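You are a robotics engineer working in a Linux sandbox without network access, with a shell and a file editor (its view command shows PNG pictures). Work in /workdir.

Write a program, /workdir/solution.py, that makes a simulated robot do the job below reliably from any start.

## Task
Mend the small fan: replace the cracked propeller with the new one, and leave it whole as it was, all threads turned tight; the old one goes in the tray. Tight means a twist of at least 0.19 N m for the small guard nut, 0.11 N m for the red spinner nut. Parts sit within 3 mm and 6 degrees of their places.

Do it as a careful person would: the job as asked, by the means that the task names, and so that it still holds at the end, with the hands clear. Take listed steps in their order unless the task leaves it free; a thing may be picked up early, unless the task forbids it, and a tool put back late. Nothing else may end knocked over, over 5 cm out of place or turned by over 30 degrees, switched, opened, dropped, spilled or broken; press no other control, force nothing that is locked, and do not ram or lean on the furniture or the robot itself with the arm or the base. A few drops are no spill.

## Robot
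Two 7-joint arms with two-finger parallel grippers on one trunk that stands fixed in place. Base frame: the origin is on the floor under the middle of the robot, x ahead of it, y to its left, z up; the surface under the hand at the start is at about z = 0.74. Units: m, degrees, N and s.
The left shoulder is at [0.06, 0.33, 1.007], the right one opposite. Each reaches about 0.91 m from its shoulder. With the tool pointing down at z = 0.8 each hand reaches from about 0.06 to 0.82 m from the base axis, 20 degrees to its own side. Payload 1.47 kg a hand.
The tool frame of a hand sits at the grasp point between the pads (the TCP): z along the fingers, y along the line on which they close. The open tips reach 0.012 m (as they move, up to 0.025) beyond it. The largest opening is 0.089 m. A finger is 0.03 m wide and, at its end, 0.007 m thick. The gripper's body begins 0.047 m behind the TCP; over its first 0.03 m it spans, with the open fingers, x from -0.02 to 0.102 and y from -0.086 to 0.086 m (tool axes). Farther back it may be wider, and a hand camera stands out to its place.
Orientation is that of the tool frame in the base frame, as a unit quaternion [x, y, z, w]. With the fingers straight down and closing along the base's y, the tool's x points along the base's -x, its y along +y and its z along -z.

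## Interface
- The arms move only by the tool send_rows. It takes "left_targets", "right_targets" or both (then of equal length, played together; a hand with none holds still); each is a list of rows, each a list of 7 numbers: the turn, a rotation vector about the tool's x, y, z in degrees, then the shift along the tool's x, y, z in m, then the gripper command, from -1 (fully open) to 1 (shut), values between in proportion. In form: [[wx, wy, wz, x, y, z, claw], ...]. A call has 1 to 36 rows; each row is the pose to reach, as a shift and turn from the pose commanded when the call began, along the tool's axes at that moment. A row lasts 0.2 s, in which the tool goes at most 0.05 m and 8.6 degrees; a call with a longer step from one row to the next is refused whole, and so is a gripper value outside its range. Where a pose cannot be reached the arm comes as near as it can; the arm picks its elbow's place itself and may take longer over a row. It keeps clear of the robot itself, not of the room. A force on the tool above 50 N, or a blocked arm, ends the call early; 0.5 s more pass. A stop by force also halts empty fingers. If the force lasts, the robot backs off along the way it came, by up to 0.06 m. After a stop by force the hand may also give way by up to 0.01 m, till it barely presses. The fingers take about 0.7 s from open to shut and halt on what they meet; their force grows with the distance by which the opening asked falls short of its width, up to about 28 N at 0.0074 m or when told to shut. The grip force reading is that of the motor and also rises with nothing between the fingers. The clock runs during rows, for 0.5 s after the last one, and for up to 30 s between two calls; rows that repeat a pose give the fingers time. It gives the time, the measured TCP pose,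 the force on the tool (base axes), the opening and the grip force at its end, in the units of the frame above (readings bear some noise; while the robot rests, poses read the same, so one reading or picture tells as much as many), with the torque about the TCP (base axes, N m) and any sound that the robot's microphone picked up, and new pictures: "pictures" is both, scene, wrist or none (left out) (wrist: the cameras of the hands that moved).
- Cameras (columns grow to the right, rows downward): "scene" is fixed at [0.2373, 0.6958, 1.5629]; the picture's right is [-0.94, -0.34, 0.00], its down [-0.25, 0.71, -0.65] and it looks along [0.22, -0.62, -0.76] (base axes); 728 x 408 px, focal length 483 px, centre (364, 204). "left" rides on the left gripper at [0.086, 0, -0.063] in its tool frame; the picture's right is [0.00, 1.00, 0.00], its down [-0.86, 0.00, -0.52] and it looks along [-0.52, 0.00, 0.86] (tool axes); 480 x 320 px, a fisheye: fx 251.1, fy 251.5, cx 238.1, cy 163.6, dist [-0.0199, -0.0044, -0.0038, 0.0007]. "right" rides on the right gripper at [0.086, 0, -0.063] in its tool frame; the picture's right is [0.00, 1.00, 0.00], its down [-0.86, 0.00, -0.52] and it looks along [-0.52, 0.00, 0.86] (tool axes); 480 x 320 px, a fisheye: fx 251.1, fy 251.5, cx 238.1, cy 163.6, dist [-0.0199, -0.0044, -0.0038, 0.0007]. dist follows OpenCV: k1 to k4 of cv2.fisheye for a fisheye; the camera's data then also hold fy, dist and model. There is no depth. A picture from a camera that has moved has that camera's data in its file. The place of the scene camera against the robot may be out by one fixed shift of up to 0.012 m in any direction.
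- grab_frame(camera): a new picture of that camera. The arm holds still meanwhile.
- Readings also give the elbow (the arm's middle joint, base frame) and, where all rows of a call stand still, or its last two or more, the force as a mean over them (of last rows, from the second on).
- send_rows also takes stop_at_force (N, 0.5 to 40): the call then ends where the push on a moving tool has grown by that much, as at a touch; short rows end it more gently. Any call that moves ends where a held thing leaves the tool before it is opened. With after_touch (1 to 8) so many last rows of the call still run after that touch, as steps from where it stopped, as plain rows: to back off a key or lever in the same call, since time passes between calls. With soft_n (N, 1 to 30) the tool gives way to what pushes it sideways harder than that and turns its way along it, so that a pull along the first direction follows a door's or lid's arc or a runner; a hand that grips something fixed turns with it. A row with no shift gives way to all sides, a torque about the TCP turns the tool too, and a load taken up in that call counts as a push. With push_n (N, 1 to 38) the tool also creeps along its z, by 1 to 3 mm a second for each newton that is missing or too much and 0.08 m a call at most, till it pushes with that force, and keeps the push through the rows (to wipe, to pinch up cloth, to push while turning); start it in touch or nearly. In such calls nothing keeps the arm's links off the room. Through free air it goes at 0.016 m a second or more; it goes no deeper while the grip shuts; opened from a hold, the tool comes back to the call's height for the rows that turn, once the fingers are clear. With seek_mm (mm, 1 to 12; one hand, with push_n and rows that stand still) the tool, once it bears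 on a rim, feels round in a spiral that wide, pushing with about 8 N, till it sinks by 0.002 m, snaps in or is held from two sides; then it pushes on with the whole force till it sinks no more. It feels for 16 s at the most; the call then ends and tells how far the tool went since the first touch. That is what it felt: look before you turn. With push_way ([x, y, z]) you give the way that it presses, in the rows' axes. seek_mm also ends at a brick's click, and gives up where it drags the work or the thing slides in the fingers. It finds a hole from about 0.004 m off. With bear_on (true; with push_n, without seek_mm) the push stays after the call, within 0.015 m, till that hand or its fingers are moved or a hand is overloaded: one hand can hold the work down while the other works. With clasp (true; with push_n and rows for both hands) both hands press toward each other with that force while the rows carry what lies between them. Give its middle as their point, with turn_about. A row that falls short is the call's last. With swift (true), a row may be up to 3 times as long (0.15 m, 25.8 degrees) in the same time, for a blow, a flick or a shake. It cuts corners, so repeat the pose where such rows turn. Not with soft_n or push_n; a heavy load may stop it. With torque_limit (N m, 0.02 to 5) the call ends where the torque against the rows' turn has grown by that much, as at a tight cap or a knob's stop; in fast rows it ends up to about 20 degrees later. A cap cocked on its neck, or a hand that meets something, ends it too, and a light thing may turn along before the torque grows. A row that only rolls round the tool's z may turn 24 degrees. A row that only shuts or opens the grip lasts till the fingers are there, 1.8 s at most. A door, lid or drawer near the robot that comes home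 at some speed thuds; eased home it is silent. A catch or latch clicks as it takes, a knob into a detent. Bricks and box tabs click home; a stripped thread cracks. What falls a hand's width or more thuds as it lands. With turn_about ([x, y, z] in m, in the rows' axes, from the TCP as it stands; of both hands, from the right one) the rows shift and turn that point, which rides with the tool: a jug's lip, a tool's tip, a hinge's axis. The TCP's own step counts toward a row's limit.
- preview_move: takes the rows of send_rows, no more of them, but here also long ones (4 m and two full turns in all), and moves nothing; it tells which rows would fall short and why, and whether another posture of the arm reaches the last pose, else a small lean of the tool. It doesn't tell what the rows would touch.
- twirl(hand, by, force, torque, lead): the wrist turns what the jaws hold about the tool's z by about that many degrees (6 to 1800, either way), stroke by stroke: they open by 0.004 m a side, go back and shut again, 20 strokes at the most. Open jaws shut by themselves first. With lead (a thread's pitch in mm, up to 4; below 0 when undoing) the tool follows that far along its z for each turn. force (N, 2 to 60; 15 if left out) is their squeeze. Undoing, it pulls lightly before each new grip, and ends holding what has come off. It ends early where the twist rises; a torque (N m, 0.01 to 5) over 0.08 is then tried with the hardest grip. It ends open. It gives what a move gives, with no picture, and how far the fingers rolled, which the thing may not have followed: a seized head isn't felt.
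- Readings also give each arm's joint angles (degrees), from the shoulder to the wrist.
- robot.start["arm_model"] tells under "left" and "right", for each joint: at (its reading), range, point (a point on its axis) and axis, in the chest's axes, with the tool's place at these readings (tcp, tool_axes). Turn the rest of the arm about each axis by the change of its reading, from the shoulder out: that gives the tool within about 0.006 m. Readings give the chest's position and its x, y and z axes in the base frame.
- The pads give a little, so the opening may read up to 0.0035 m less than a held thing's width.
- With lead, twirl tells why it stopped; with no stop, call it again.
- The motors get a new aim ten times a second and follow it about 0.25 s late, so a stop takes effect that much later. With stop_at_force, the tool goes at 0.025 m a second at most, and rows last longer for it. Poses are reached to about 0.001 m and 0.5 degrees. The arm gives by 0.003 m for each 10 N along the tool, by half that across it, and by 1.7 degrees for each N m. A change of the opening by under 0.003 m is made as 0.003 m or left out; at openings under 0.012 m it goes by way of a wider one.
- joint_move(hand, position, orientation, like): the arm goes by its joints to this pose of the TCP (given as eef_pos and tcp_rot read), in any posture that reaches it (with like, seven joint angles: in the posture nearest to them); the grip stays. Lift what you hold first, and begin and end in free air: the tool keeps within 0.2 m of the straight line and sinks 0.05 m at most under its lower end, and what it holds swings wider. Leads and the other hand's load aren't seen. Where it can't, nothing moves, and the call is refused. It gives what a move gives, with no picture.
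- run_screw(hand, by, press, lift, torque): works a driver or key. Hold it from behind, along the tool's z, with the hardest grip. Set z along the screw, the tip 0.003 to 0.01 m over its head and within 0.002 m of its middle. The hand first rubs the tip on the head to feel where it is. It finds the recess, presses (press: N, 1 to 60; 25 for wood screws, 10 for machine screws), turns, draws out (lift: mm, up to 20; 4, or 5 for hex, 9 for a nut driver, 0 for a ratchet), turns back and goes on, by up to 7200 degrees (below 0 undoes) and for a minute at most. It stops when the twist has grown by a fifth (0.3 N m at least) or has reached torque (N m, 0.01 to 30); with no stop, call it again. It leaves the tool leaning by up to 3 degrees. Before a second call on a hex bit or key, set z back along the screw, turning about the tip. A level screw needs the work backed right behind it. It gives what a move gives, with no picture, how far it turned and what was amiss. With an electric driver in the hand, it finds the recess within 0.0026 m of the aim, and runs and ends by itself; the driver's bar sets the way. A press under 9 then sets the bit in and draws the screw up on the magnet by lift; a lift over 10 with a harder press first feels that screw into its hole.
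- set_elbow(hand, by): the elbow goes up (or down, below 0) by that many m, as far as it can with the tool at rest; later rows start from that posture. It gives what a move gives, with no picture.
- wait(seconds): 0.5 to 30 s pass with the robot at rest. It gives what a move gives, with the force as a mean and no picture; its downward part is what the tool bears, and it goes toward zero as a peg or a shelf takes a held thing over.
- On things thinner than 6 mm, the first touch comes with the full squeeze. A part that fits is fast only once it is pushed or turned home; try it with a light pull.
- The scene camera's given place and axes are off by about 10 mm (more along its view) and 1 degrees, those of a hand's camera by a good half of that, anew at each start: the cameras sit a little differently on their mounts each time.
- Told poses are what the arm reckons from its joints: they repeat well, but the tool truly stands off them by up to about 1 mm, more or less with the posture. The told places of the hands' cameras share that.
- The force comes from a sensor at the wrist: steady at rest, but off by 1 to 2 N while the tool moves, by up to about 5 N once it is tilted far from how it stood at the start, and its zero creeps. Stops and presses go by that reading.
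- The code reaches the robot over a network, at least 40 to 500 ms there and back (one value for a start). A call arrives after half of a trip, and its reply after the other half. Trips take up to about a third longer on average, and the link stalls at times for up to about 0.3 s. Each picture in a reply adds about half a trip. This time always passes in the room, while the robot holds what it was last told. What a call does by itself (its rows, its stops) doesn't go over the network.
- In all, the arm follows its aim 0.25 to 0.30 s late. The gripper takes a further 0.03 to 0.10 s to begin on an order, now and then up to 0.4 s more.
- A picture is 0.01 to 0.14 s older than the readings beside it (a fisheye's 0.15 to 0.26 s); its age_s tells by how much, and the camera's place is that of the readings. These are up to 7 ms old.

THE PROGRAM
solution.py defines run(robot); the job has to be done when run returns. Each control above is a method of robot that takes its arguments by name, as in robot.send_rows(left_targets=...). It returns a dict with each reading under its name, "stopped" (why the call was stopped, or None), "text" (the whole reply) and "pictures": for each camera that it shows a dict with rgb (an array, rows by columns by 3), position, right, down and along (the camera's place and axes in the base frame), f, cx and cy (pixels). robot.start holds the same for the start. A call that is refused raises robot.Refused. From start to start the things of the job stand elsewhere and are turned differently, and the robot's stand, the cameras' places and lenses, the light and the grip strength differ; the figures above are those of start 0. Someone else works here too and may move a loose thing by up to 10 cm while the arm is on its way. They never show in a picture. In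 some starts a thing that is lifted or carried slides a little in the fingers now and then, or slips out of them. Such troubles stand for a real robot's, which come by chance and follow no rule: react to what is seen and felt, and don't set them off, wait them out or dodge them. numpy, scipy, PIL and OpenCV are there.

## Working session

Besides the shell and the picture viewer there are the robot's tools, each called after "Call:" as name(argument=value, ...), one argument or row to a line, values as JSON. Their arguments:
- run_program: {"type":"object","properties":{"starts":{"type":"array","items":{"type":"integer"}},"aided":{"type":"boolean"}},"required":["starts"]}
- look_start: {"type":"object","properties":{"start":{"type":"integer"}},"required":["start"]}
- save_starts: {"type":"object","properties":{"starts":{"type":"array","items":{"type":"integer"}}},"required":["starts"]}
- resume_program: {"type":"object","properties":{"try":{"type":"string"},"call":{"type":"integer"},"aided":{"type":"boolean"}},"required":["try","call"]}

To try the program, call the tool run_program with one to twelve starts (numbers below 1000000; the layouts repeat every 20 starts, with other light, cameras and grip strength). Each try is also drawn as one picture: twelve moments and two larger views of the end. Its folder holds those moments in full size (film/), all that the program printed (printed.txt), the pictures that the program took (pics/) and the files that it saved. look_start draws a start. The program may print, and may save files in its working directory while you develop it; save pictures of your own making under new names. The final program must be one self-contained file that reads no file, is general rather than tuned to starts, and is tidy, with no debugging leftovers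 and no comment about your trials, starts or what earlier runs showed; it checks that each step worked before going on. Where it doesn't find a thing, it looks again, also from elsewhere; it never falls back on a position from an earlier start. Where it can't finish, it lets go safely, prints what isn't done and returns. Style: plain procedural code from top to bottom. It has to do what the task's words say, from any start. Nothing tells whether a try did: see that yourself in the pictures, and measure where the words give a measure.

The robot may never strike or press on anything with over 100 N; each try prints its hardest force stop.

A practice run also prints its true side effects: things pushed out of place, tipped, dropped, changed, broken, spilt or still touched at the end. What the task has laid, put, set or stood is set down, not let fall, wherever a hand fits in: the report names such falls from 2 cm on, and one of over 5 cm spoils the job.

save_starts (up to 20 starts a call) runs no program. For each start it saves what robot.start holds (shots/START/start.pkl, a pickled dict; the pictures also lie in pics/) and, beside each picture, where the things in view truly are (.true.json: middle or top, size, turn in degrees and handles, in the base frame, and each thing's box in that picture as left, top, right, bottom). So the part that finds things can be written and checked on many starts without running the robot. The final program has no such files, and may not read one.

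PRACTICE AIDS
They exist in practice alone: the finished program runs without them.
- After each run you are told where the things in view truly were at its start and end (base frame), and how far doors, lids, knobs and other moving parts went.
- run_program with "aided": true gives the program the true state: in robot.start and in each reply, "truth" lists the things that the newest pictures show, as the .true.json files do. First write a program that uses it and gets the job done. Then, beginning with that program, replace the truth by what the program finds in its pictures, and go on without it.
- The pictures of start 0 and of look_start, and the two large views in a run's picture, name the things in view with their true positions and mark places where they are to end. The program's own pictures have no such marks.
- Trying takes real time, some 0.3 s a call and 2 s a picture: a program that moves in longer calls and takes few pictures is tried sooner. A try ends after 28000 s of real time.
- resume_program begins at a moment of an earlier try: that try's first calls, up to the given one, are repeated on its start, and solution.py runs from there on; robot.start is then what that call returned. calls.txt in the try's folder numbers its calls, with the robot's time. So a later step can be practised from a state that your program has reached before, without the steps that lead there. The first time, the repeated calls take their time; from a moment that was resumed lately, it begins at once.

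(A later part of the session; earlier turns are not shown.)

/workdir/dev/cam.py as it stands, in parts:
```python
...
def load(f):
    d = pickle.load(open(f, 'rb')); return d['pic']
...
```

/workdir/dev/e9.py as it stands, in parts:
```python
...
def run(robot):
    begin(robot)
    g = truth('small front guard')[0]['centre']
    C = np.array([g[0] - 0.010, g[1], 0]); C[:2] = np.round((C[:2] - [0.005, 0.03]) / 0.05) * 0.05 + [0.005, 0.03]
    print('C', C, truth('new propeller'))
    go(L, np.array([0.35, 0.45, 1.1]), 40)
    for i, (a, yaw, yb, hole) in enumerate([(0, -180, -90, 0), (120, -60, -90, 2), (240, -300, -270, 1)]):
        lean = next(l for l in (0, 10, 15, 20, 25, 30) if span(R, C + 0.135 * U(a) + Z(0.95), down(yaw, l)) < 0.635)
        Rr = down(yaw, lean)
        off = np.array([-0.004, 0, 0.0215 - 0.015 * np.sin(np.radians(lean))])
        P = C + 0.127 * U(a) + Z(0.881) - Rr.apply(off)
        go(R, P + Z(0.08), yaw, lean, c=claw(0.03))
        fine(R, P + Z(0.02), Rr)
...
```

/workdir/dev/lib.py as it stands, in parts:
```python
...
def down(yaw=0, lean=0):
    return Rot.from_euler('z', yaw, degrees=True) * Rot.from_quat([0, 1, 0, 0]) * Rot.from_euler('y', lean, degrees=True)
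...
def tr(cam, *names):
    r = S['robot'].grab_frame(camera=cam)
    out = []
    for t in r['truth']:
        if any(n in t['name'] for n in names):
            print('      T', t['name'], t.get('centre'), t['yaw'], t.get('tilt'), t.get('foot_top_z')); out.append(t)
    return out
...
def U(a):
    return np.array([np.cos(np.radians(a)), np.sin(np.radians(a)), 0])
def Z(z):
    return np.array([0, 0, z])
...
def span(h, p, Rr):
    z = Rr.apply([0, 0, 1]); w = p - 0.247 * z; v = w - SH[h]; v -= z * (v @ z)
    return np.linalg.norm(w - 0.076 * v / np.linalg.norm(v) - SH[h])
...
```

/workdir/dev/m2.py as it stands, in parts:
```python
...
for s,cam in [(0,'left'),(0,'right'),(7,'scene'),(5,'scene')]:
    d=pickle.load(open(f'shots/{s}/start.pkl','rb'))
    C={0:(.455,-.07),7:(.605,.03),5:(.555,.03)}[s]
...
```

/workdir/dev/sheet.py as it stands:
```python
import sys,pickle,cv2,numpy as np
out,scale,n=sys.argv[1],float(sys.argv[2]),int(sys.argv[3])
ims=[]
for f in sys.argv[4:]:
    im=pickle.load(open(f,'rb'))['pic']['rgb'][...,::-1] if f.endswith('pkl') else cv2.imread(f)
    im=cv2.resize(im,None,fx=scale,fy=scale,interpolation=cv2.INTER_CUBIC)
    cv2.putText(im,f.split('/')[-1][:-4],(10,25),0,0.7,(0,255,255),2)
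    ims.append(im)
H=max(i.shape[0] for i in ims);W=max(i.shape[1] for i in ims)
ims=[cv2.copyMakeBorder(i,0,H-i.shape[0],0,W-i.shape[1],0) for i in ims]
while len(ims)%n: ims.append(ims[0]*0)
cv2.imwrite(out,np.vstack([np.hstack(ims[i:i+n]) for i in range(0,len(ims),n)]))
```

View /workdir/v/a.png

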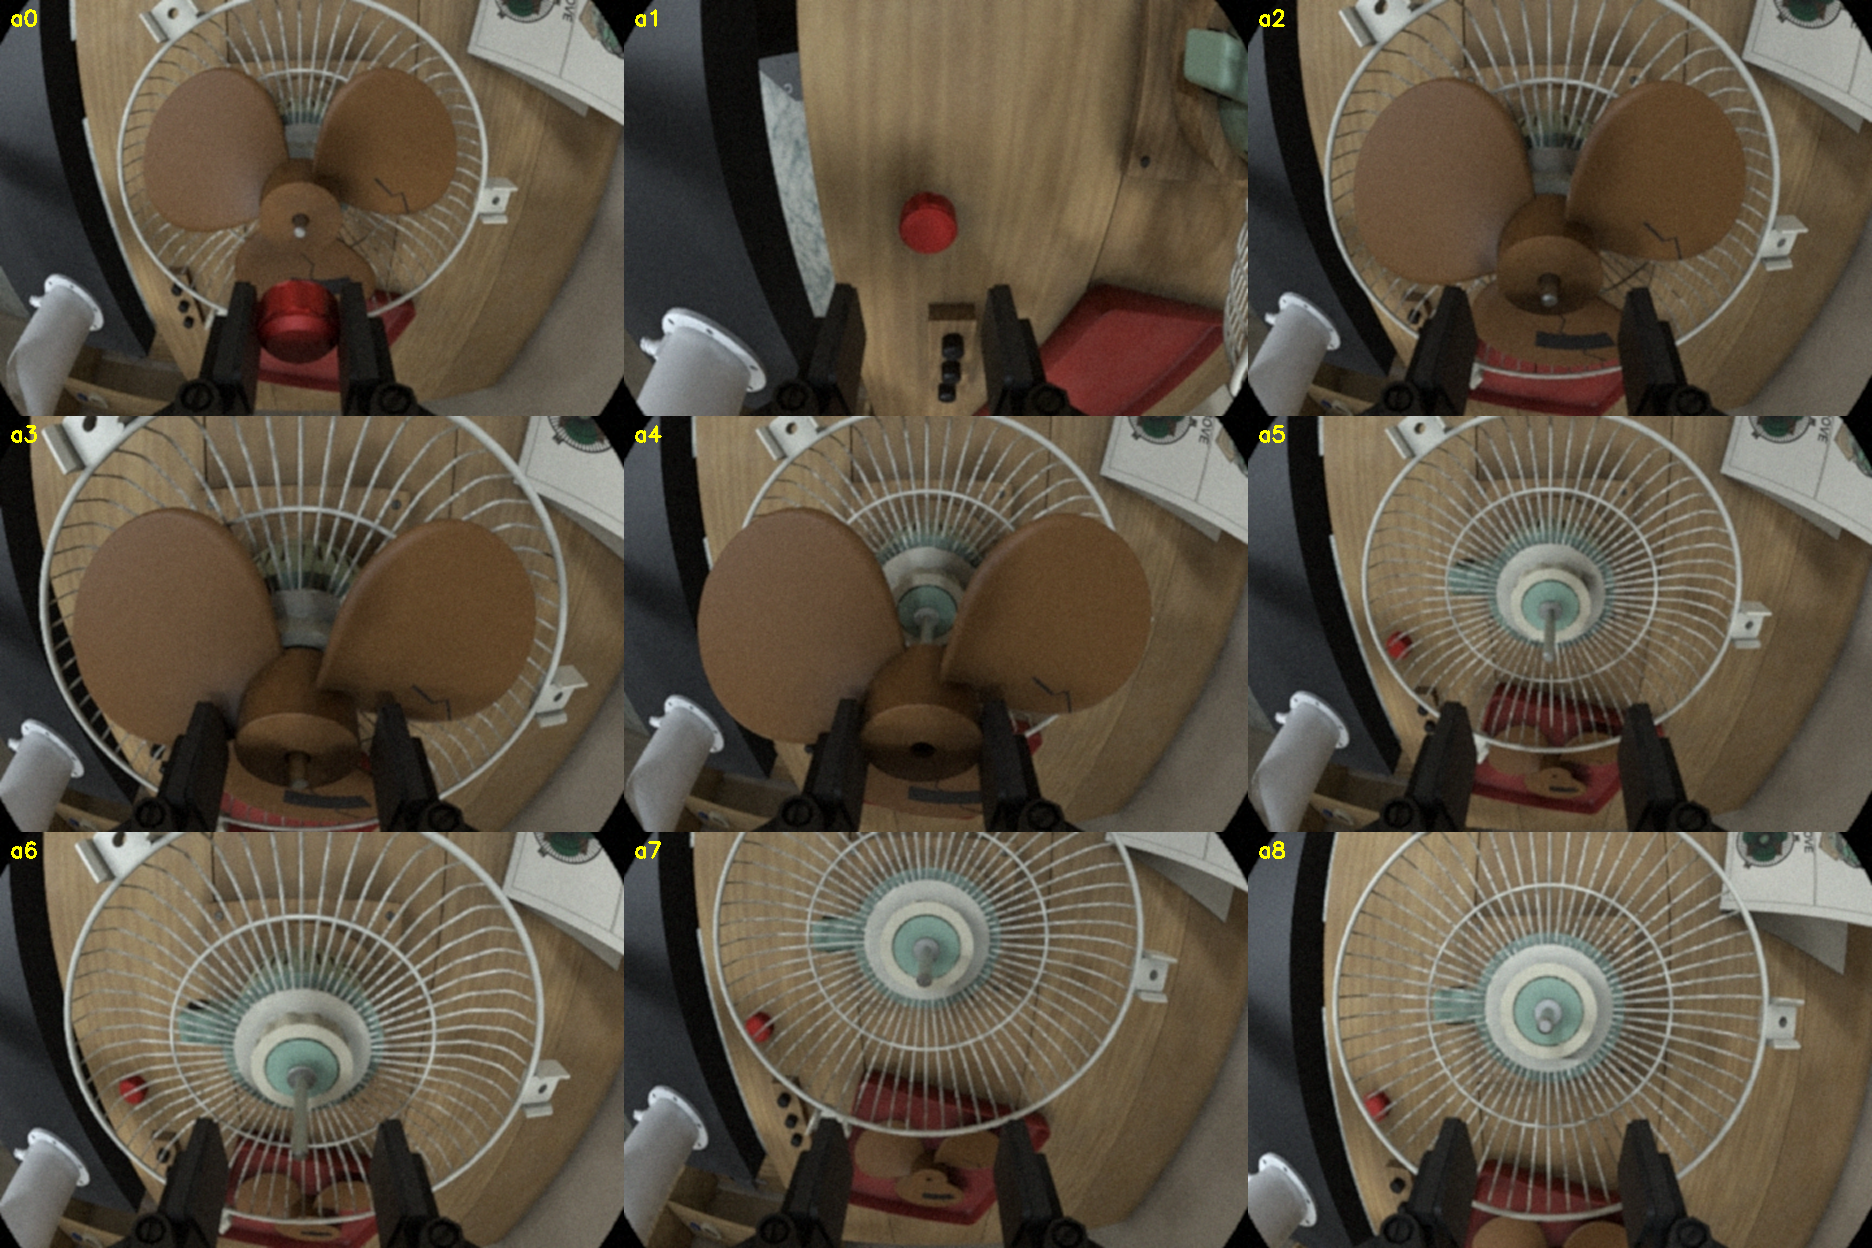

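View /workdir/v/b.png

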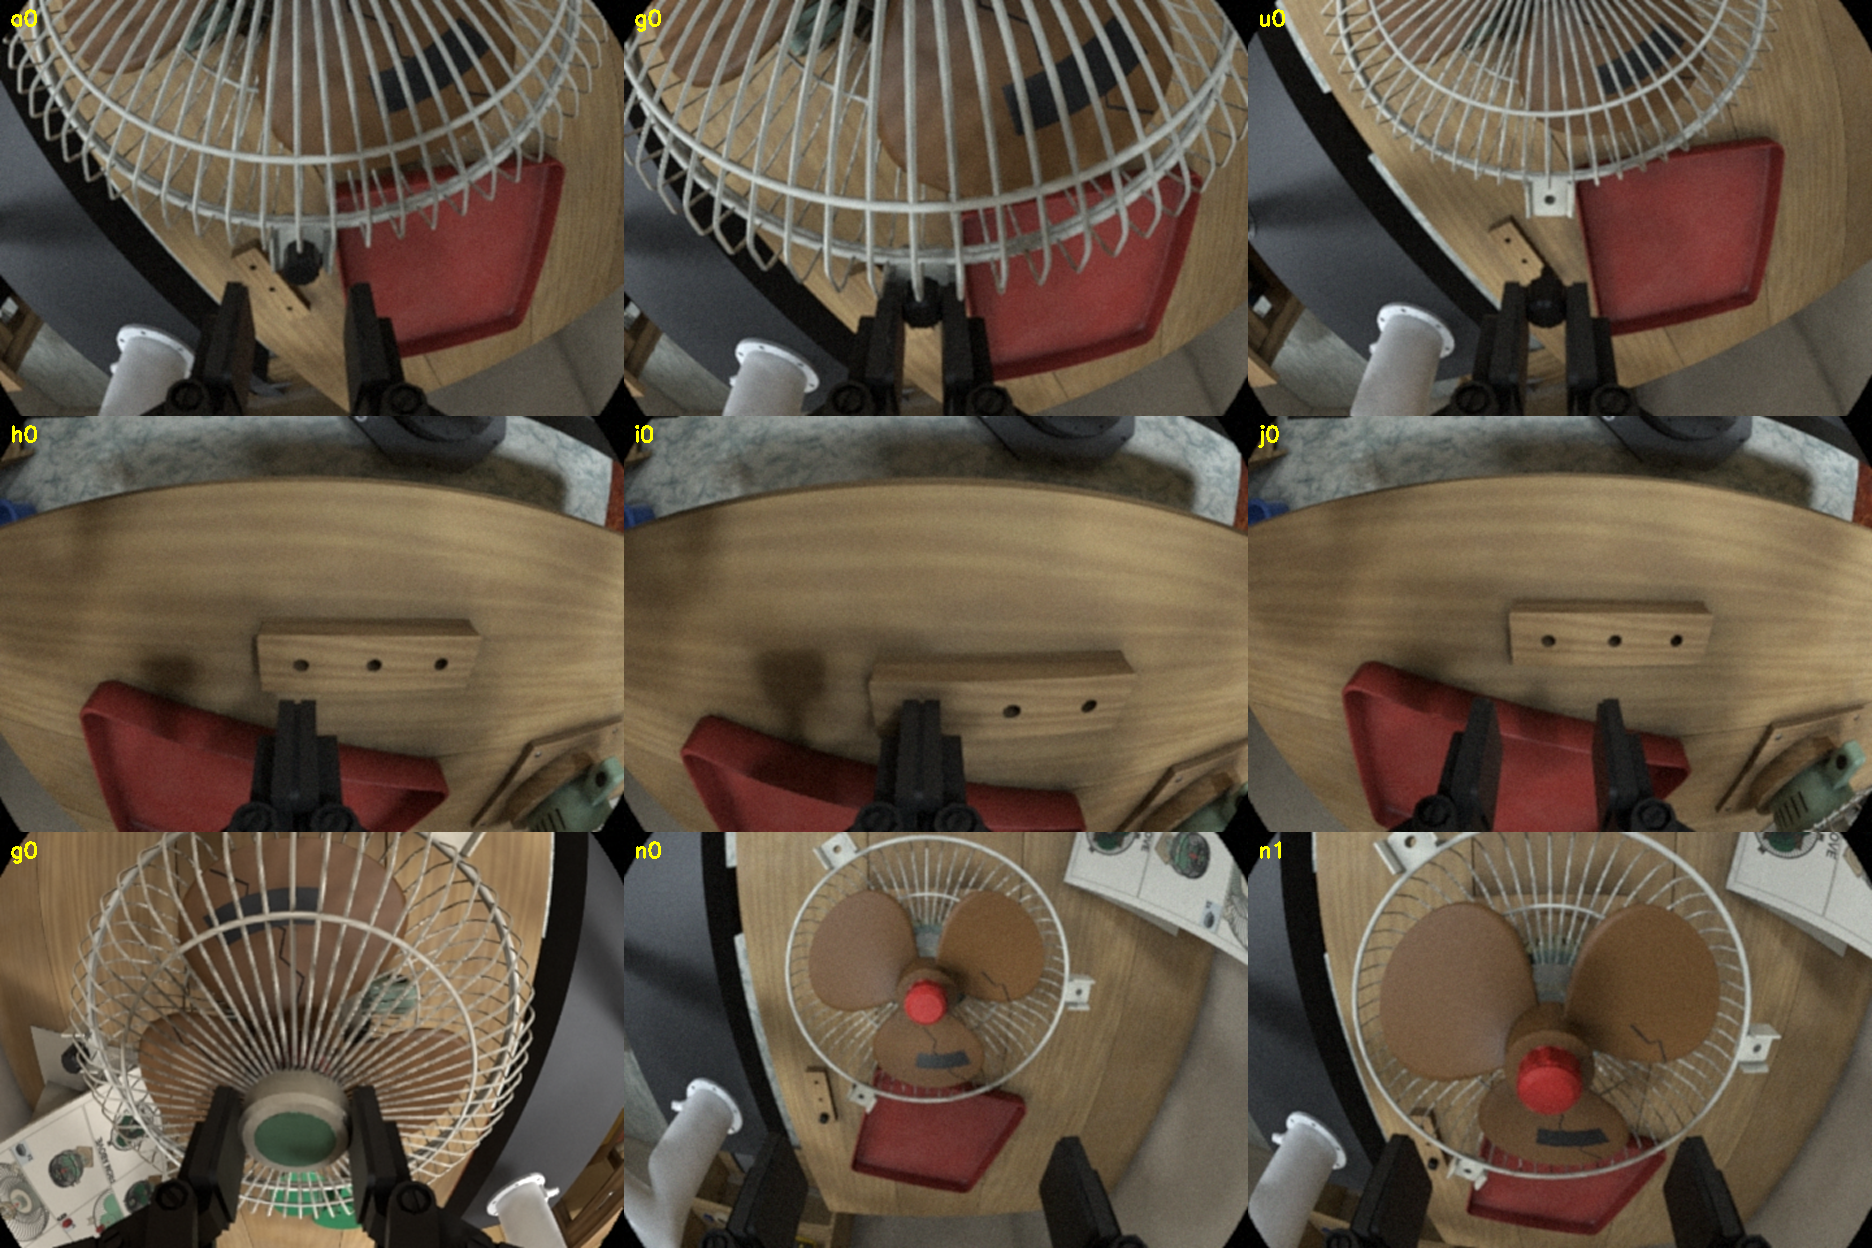

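View /workdir/v/c.png

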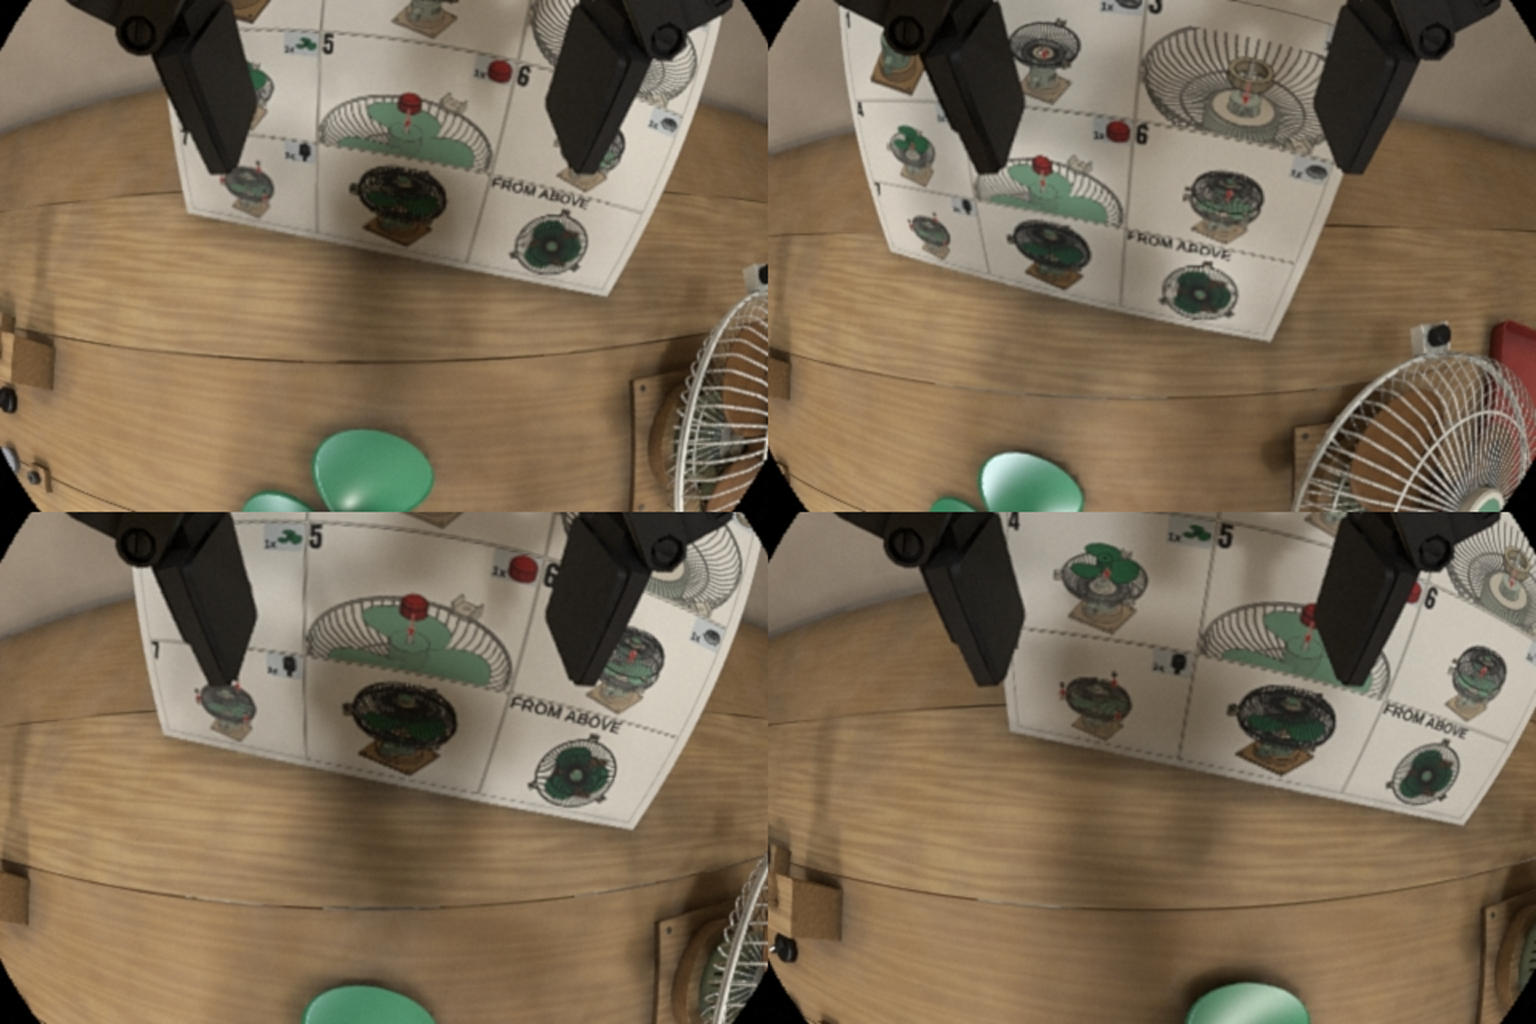

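```bash
cd /workdir; cat > dev/lay.py <<'E'
import json,glob,numpy as np,pickle
def layout(s):
    T={}
    for c in ('scene','left','right'):
        d=json.load(open(f'/workdir/shots/{s}/pics/000_{c}.true.json'))
        for t in (d if isinstance(d,list) else d.get('things',d)):
            T.setdefault(t['name'],t)
    return T
E
python - <<'E'
import sys; sys.path.insert(0,'dev')
from lay import *
from lib import *
T=layout(0); print({k:(v.get('centre'),v.get('size')) for k,v in T.items()})
for s in range(20):
    T=layout(s); g=T['small front guard']['centre']; C=np.array([g[0]-.01,g[1],0])
    st=pickle.load(open(f'shots/{s}/start.pkl','rb'))
    ln={h:next(l for l in range(0,60,2) if span(h,C+0.131*U(0)+Z(.935),down(180,l))<0.638) for h in (L,R)}
    p=T['new propeller']; tr=[v for k,v in T.items() if 'tray' in k]
    print(s,C[:2].round(3),'leanA',ln[L],ln[R],'span@1.0 L %.3f R %.3f'%tuple(span(h,C+Z(1.0),down(0)) for h in (L,R)),'prop',(np.array(p['centre'])-C)[:2].round(2),'tray',(np.array(tr[0]['centre'])-C)[:2].round(2) if tr else None,np.round(st['left_eef_pos'],2),np.round(st['right_eef_pos'],2))
E
```

```text
{'new propeller': ([0.4, 0.251, 0.757], [0.174, 0.185, 0.034]), 'small front guard': ([0.465, -0.07, 0.9], [0.246, 0.254, 0.06]), 'small rear guard': ([0.465, -0.07, 0.855], [0.25, 0.254, 0.045]), 'small guard nut': ([0.455, -0.07, 0.842], [0.048, 0.05, 0.014]), 'red spinner nut': ([0.455, -0.07, 0.9], [0.029, 0.03, 0.018]), 'black guard pin': ([0.582, -0.07, 0.876], [0.015, 0.015, 0.026]), 'cracked propeller': ([0.455, -0.08, 0.874], [0.174, 0.185, 0.034]), 'guard scrap': (None, [0.229, 0.219])}
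0 [ 0.455 -0.07 ] leanA 0 0 span@1.0 L 0.542 R 0.464 prop [-0.05  0.32] tray None [0.37 0.12 1.2 ] [ 0.35 -0.17  1.15]
1 [0.505 0.03 ] leanA 0 0 span@1.0 L 0.519 R 0.551 prop [0.04 0.25] tray None [0.36 0.15 1.14] [ 0.38 -0.11  1.11]
2 [0.555 0.08 ] leanA 0 16 span@1.0 L 0.535 R 0.615 prop [-0.02  0.27] tray None [0.32 0.23 1.15] [ 0.38 -0.1   1.16]
3 [0.455 0.03 ] leanA 0 0 span@1.0 L 0.484 R 0.517 prop [-0.04  0.27] tray None [0.36 0.15 1.12] [ 0.36 -0.15  1.17]
4 [ 0.555 -0.07 ] leanA 14 0 span@1.0 L 0.610 R 0.539 prop [0.02 0.28] tray None [0.37 0.13 1.2 ] [ 0.33 -0.21  1.18]
5 [0.555 0.03 ] leanA 2 10 span@1.0 L 0.557 R 0.587 prop [0.03 0.37] tray None [0.35 0.18 1.15] [ 0.38 -0.1   1.16]
6 [ 0.505 -0.02 ] leanA 0 0 span@1.0 L 0.546 R 0.524 prop [0.01 0.32] tray None [0.37 0.13 1.11] [ 0.35 -0.17  1.13]
7 [0.605 0.03 ] leanA 12 20 span@1.0 L 0.597 R 0.625 prop [-0.07  0.3 ] tray None [0.36 0.16 1.17] [ 0.37 -0.13  1.2 ]
8 [0.555 0.03 ] leanA 2 10 span@1.0 L 0.557 R 0.587 prop [-0.06  0.26] tray None [0.35 0.18 1.11] [ 0.38 -0.1   1.15]
9 [ 0.455 -0.07 ] leanA 0 0 span@1.0 L 0.542 R 0.464 prop [-0.08  0.36] tray None [0.38 0.11 1.21] [ 0.34 -0.19  1.2 ]
10 [0.455 0.03 ] leanA 0 0 span@1.0 L 0.484 R 0.517 prop [-0.02  0.36] tray [ 0.01 -0.22] [0.39 0.26 1.11] [ 0.37 -0.13  1.16]
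11 [0.555 0.08 ] leanA 0 16 span@1.0 L 0.535 R 0.615 prop [-0.07  0.29] tray None [0.34 0.19 1.11] [ 0.38 -0.11  1.17]
12 [ 0.555 -0.02 ] leanA 8 4 span@1.0 L 0.582 R 0.562 prop [-0.01  0.32] tray None [0.34 0.19 1.18] [ 0.35 -0.17  1.17]
13 [ 0.505 -0.02 ] leanA 0 0 span@1.0 L 0.546 R 0.524 prop [-0.03  0.43] tray None [0.34 0.19 1.21] [ 0.38 -0.11  1.21]
14 [ 0.455 -0.12 ] leanA 2 0 span@1.0 L 0.575 R 0.442 prop [-0.01  0.27] tray [ 0.02 -0.38] [0.38 0.08 1.2 ] [ 0.36 -0.29  1.12]
15 [0.605 0.03 ] leanA 12 20 span@1.0 L 0.597 R 0.625 prop [0.08 0.19] tray None [0.34 0.2  1.16] [ 0.35 -0.17  1.18]
16 [0.505 0.03 ] leanA 0 0 span@1.0 L 0.519 R 0.551 prop [-0.02  0.21] tray None [0.35 0.17 1.21] [ 0.37 -0.12  1.16]
17 [0.505 0.03 ] leanA 0 0 span@1.0 L 0.519 R 0.551 prop [-0.04  0.3 ] tray None [0.36 0.16 1.16] [ 0.37 -0.14  1.14]
18 [ 0.455 -0.02 ] leanA 0 0 span@1.0 L 0.512 R 0.489 prop [-0.    0.25] tray None [0.35 0.18 1.15] [ 0.37 -0.11  1.19]
19 [ 0.505 -0.02 ] leanA 0 0 span@1.0 L 0.546 R 0.524 prop [-0.09  0.31] tray None [0.36 0.16 1.11] [ 0.37 -0.13  1.19]
```

```bash
cd /workdir; python dev/sheet.py v/a.png 0.52 5 $(for s in $(seq 0 19); do echo shots/$s/pics/000_scene.png; done); python dev/sheet.py v/b.png 0.6 6 $(for s in 0 1 2 3 4 5 6 7 8 9 10 11; do echo shots/$s/pics/000_left.png shots/$s/pics/000_right.png; done)
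```

```text
(no output)
```

View /workdir/v/a.png

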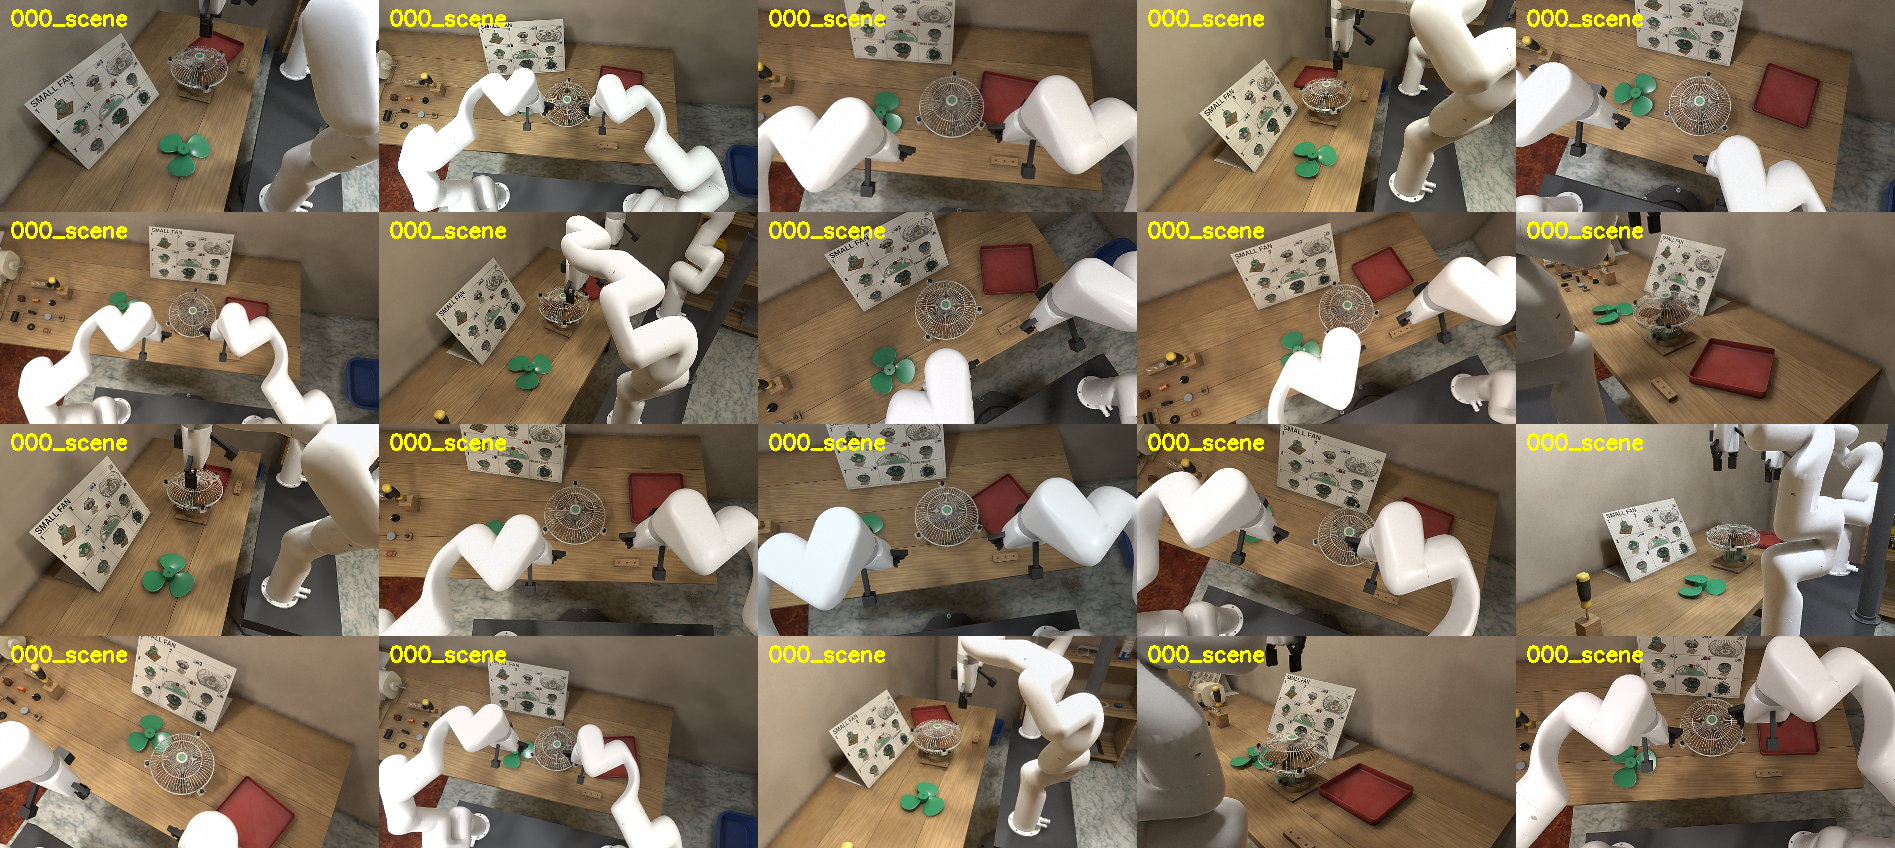

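View /workdir/v/b.png

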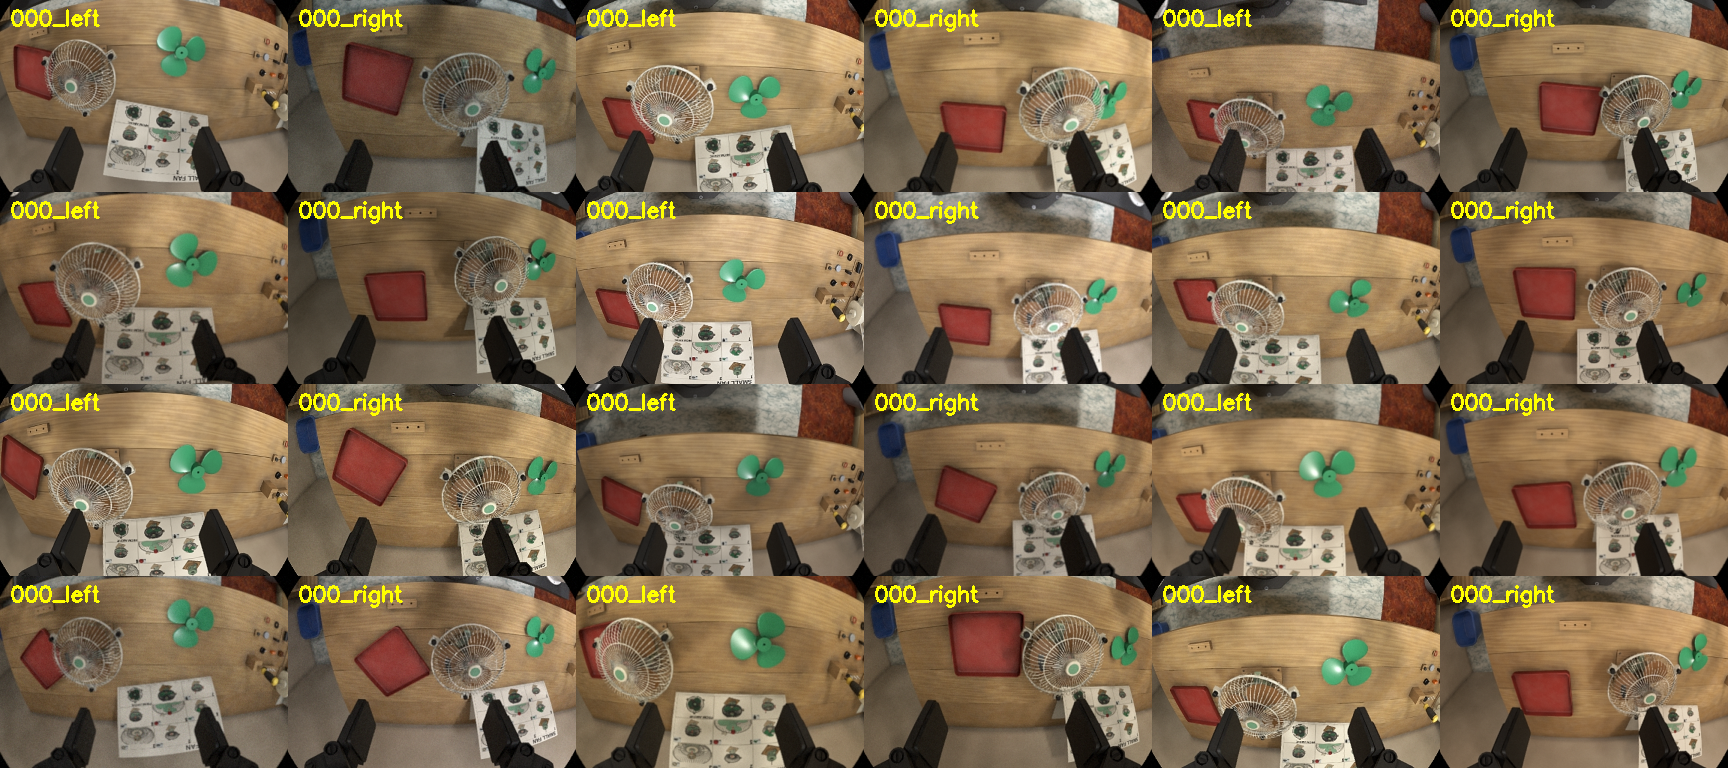

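```bash
cd /workdir; python - <<'E'
import pickle,numpy as np
for s in (0,1,5,9):
    st=pickle.load(open(f'shots/{s}/start.pkl','rb'))
    print({k:v for k,v in st.items() if 'chest' in k}, {k:v for k,v in st['pictures']['left'].items() if k in('f','fy','cx','cy','dist','right','position')})
print(st.keys()); am=st['arm_model']; print(am.keys()); 
for h in ('left','right'): print(h,[(j['range']) for j in am[h]['joints']] if 'joints' in am[h] else am[h])
print(am['left'])
E
cat runs/006_start0/printed.txt | cut -c1-220 | tail -40
```

```text
{'chest position': [0.0001, 0.0001, 1.0071], 'chest axes': [[1.0, 0.0004, 0.0], [-0.0004, 1.0, 0.0], [0.0, 0.0, 1.0]]} {'position': array([0.2871, 0.1187, 1.2635]), 'right': array([-5.0e-04,  1.0e+00,  1.4e-03]), 'f': 251.1, 'cx': 238.1, 'cy': 163.6, 'fy': 251.5, 'dist': array([-0.0199, -0.0044, -0.0038,  0.0007])}
{'chest position': [-0.0, 0.0, 1.007], 'chest axes': [[1.0, 0.0, 0.0], [0.0, 1.0, 0.0], [0.0, 0.0, 1.0]]} {'position': array([0.2749, 0.1532, 1.1993]), 'right': array([-1.e-03,  1.e+00,  6.e-04]), 'f': 251.1, 'cx': 238.1, 'cy': 163.6, 'fy': 251.5, 'dist': array([-0.0199, -0.0044, -0.0038,  0.0007])}
{'chest position': [-0.0001, 0.0, 1.007], 'chest axes': [[1.0, 0.0, 0.0], [0.0, 1.0, 0.0], [0.0, 0.0, 1.0]]} {'position': array([0.2636, 0.1752, 1.2178]), 'right': array([-1.5e-03,  1.0e+00, -2.0e-04]), 'f': 251.1, 'cx': 238.1, 'cy': 163.6, 'fy': 251.5, 'dist': array([-0.0199, -0.0044, -0.0038,  0.0007])}
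{'chest position': [-0.0001, -0.0001, 1.0069], 'chest axes': [[1.0, 0.0004, 0.0], [-0.0004, 1.0, 0.0], [0.0, 0.0, 1.0]]} {'position': array([0.2905, 0.1092, 1.272 ]), 'right': array([-6.e-04,  1.e+00, -5.e-03]), 'f': 251.1, 'cx': 238.1, 'cy': 163.6, 'fy': 251.5, 'dist': array([-0.0199, -0.0044, -0.0038,  0.0007])}
dict_keys(['stopped', 'text', 'time', 'left_eef_pos', 'left_tcp_rot', 'left_wrist_force', 'left_torque', 'left_opening', 'left_gripper_force', 'left_joint angles', 'left_elbow', 'right_eef_pos', 'right_tcp_rot', 'right_wrist_force', 'right_torque', 'right_opening', 'right_gripper_force', 'right_joint angles', 'right_elbow', 'chest position', 'chest axes', 'pictures', 'arm_model'])
dict_keys(['left', 'right'])
left {'at': [46.33, -11.88, -9.34, 89.06, -1.73, 102.53, -143.16], 'range': [[-175.0, 175.0], [-116.0, 118.0], [-175.0, 175.0], [-3.0, 181.0], [-175.0, 175.0], [-95.0, 178.0], [-175.0, 175.0]], 'point': [[0.06, 0.33, 0.0], [0.06, 0.33, 0.0], [0.0184, 0.3736, 0.2867], [0.0595, 0.3428, 0.2974], [0.3153, 0.1552, 0.448], [0.3153, 0.1552, 0.448], [0.3761, 0.1092, 0.3512]], 'axis': [[0.0, 0.0, -1.0], [0.7233, 0.6905, 0.0], [0.1421, -0.1489, -0.9786], [0.604, 0.7963, -0.0334], [-0.7818, 0.5838, -0.2191], [0.5991, 0.8007, -0.004], [0.0007, 0.0045, 1.0]], 'slides': [False, False, False, False, False, False, False], 'tcp': [0.376, 0.1085, 0.2014], 'tool_axes': [[-1.0, -0.0006, 0.0007], [-0.0006, 1.0, -0.0045], [-0.0007, -0.0045, -1.0]]}
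right {'at': [70.09, -30.52, -26.97, 101.98, -13.81, 105.21, -137.27], 'range': [[-175.0, 175.0], [-116.0, 118.0], [-175.0, 175.0], [-3.0, 181.0], [-175.0, 175.0], [-95.0, 178.0], [-175.0, 175.0]], 'point': [[0.06, -0.33, 0.0], [0.06, -0.33, 0.0], [0.0093, -0.4699, 0.2524], [0.0454, -0.4401, 0.2762], [0.2862, -0.2432, 0.4392], [0.2862, -0.2432, 0.4392], [0.3421, -0.1915, 0.3423]], 'axis': [[0.0, 0.0, 1.0], [-0.9402, 0.3406, 0.0], [-0.173, -0.4775, 0.8614], [-0.7049, 0.6709, 0.2304], [0.7088, 0.6541, 0.2641], [-0.6782, 0.7349, 0.0002], [0.0011, 0.0013, -1.0]], 'slides': [False, False, False, False, False, False, False], 'tcp': [0.3423, -0.1913, 0.1925], 'tool_axes': [[-1.0, 0.0006, -0.0011], [0.0006, 1.0, 0.0013], [0.0011, 0.0013, -1.0]]}
{'at': [46.33, -11.88, -9.34, 89.06, -1.73, 102.53, -143.16], 'range': [[-175.0, 175.0], [-116.0, 118.0], [-175.0, 175.0], [-3.0, 181.0], [-175.0, 175.0], [-95.0, 178.0], [-175.0, 175.0]], 'point': [[0.06, 0.33, 0.0], [0.06, 0.33, 0.0], [0.0184, 0.3736, 0.2867], [0.0595, 0.3428, 0.2974], [0.3153, 0.1552, 0.448], [0.3153, 0.1552, 0.448], [0.3761, 0.1092, 0.3512]], 'axis': [[0.0, 0.0, -1.0], [0.7233, 0.6905, 0.0], [0.1421, -0.1489, -0.9786], [0.604, 0.7963, -0.0334], [-0.7818, 0.5838, -0.2191], [0.5991, 0.8007, -0.004], [0.0007, 0.0045, 1.0]], 'slides': [False, False, False, False, False, False, False], 'tcp': [0.376, 0.1085, 0.2014], 'tool_axes': [[-1.0, -0.0006, 0.0007], [-0.0006, 1.0, -0.0045], [-0.0007, -0.0045, -1.0]]}
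      T black guard pin [0.582, -0.068, 0.876] -89.0 0 [0.863, 0.888]
      T black guard pin [0.295, -0.285, 0.77] -30.0 1 [0.757, 0.783]
      T black guard pin [0.294, -0.317, 0.757] 30.0 0 [0.744, 0.77]
     54.4 ["stopped in row 7 (right hand): the force on the tool changed by as much as was asked; the commanded pose now lies on the row's line, as far along as the tool got"]
in hole t 54.4 pos [0.2915, -0.2851, 0.7876] ypr [0.0, -0.1, 0.0] F [0.4, 0.2, 0.4] T [0.0, 0.03, 0.01] open 0.0147 gf 27.4 J7 -134.0
down t 65.9 pos [0.5861, -0.0696, 0.8949] ypr [0.1, -0.2, -0.0] F [0.2, 0.1, -0.2] T [-0.02, 0.03, 0.0] open 0.0349 gf 0.0 J7 -171.9
grip t 67.9 pos [0.5862, -0.0683, 0.8962] ypr [0.2, 0.2, -0.1] F [1.1, 2.6, -0.3] T [0.02, 0.03, 0.03] open 0.026 gf 27.8 J7 -171.8
     70.6 ['heard: pop']
pull t 70.6 pos [0.5864, -0.0698, 0.9218] ypr [-0.3, -0.0, -0.1] F [0.0, 0.0, 0.1] T [0.0, 0.0, 0.0] open 0.0147 gf 27.7 J7 -170.3
      T red spinner nut [0.455, -0.07, 0.9] -90.0 0 [0.891, 0.909]
      T black guard pin [0.583, -0.068, 0.934] -90.0 2 [0.921, 0.947]
      T black guard pin [0.296, -0.285, 0.757] -30.0 0 [0.744, 0.77]
      T black guard pin [0.294, -0.317, 0.757] 30.0 0 [0.744, 0.77]
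over hole t 80.2 pos [0.2989, -0.2523, 0.7999] ypr [-0.2, -0.1, -0.2] F [0.1, 0.0, -0.4] T [0.0, 0.01, 0.0] open 0.0147 gf 27.9 J7 -129.4
      T red spinner nut [0.455, -0.07, 0.9] -90.0 0 [0.891, 0.909]
      T black guard pin [0.296, -0.252, 0.769] -90.0 1 [0.756, 0.782]
      T black guard pin [0.296, -0.285, 0.757] -30.0 0 [0.744, 0.77]
      T black guard pin [0.294, -0.317, 0.757] 30.0 0 [0.744, 0.77]
     81.6 ["stopped in row 2 (right hand): the force on the tool changed by as much as was asked; the commanded pose now lies on the row's line, as far along as the tool got"]
in hole t 81.6 pos [0.2993, -0.2523, 0.7987] ypr [-0.2, -0.1, -0.1] F [0.0, -0.2, 0.2] T [-0.02, 0.02, 0.0] open 0.0147 gf 27.7 J7 -129.4
grip t 99.4 pos [0.4553, -0.0698, 0.9414] ypr [89.5, 0.2, 0.2] F [-0.1, 0.0, -0.2] T [-0.05, 0.0, -0.02] open 0.0399 gf 28.0 J7 -46.4
lift t 101.3 pos [0.4552, -0.0698, 0.9516] ypr [90.0, 0.2, 0.2] F [0.1, -0.1, -1.4] T [0.02, 0.02, -0.01] open 0.0399 gf 27.9 J7 -45.8
lift t 103.2 pos [0.4551, -0.0704, 1.021] ypr [90.0, -0.4, -0.1] F [0.3, -0.1, -1.4] T [0.02, 0.04, -0.01] open 0.0399 gf 27.3 J7 -45.1
      T small front guard [0.465, -0.07, 0.98] -90.0 1 [0.948, 1.012]
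carry t 107.3 pos [0.373, 0.4698, 1.0208] ypr [90.2, -0.1, -0.1] F [0.2, -0.4, -1.3] T [0.05, 0.03, -0.01] open 0.0399 gf 27.4 J7 -94.2
      T small front guard [0.383, 0.47, 0.979] -90.0 0 [0.948, 1.01]
     186.0 ['fingers rolled: -720.0', 'strokes: 6']
twirl t 186.0 pos [0.4552, -0.0705, 0.9187] ypr [-90.8, -0.5, -0.2] F [-0.1, 0.2, -0.4] T [-0.04, -0.02, 0.0] open 0.0447 gf 0.2 J7 -55.2
      T red spinner nut [0.455, -0.07, 0.902] -89.0 0 [0.893, 0.911]
      T cracked propeller [0.455, -0.08, 0.874] -90.0 0 [0.857, 0.891]
     251.3 ['fingers rolled: -720.0', 'strokes: 6']
twirl t 251.3 pos [0.4551, -0.0698, 0.9201] ypr [-90.8, -0.5, 0.2] F [0.0, 0.0, -0.4] T [0.0, -0.01, 0.0] open 0.0447 gf 0.1 J7 -54.4
      T red spinner nut [0.455, -0.07, 0.904] -88.0 0 [0.895, 0.913]
      T cracked propeller [0.455, -0.08, 0.874] -90.0 0 [0.857, 0.891]
     315.3 ['fingers rolled: -720.0', 'strokes: 6', 'stopped: it has come off its thread and is still held']
twirl t 315.3 pos [0.4551, -0.0698, 0.9279] ypr [-90.6, -0.5, 0.3] F [-0.1, 0.0, -0.7] T [-0.02, -0.02, 0.0] open 0.03 gf 27.6 J7 -54.5
      T red spinner nut [0.455, -0.07, 0.911] -87.0 0 [0.902, 0.92]
      T cracked propeller [0.455, -0.08, 0.874] -90.0 0 [0.857, 0.891]
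up t 318.1 pos [0.4551, -0.0693, 0.9777] ypr [-90.6, -0.5, 0.3] F [-0.1, -0.1, -0.6] T [0.0, -0.03, 0.0] open 0.03 gf 28.1 J7 -55.3
      T red spinner nut [0.455, -0.069, 0.961] -87.0 0 [0.952, 0.97]
```

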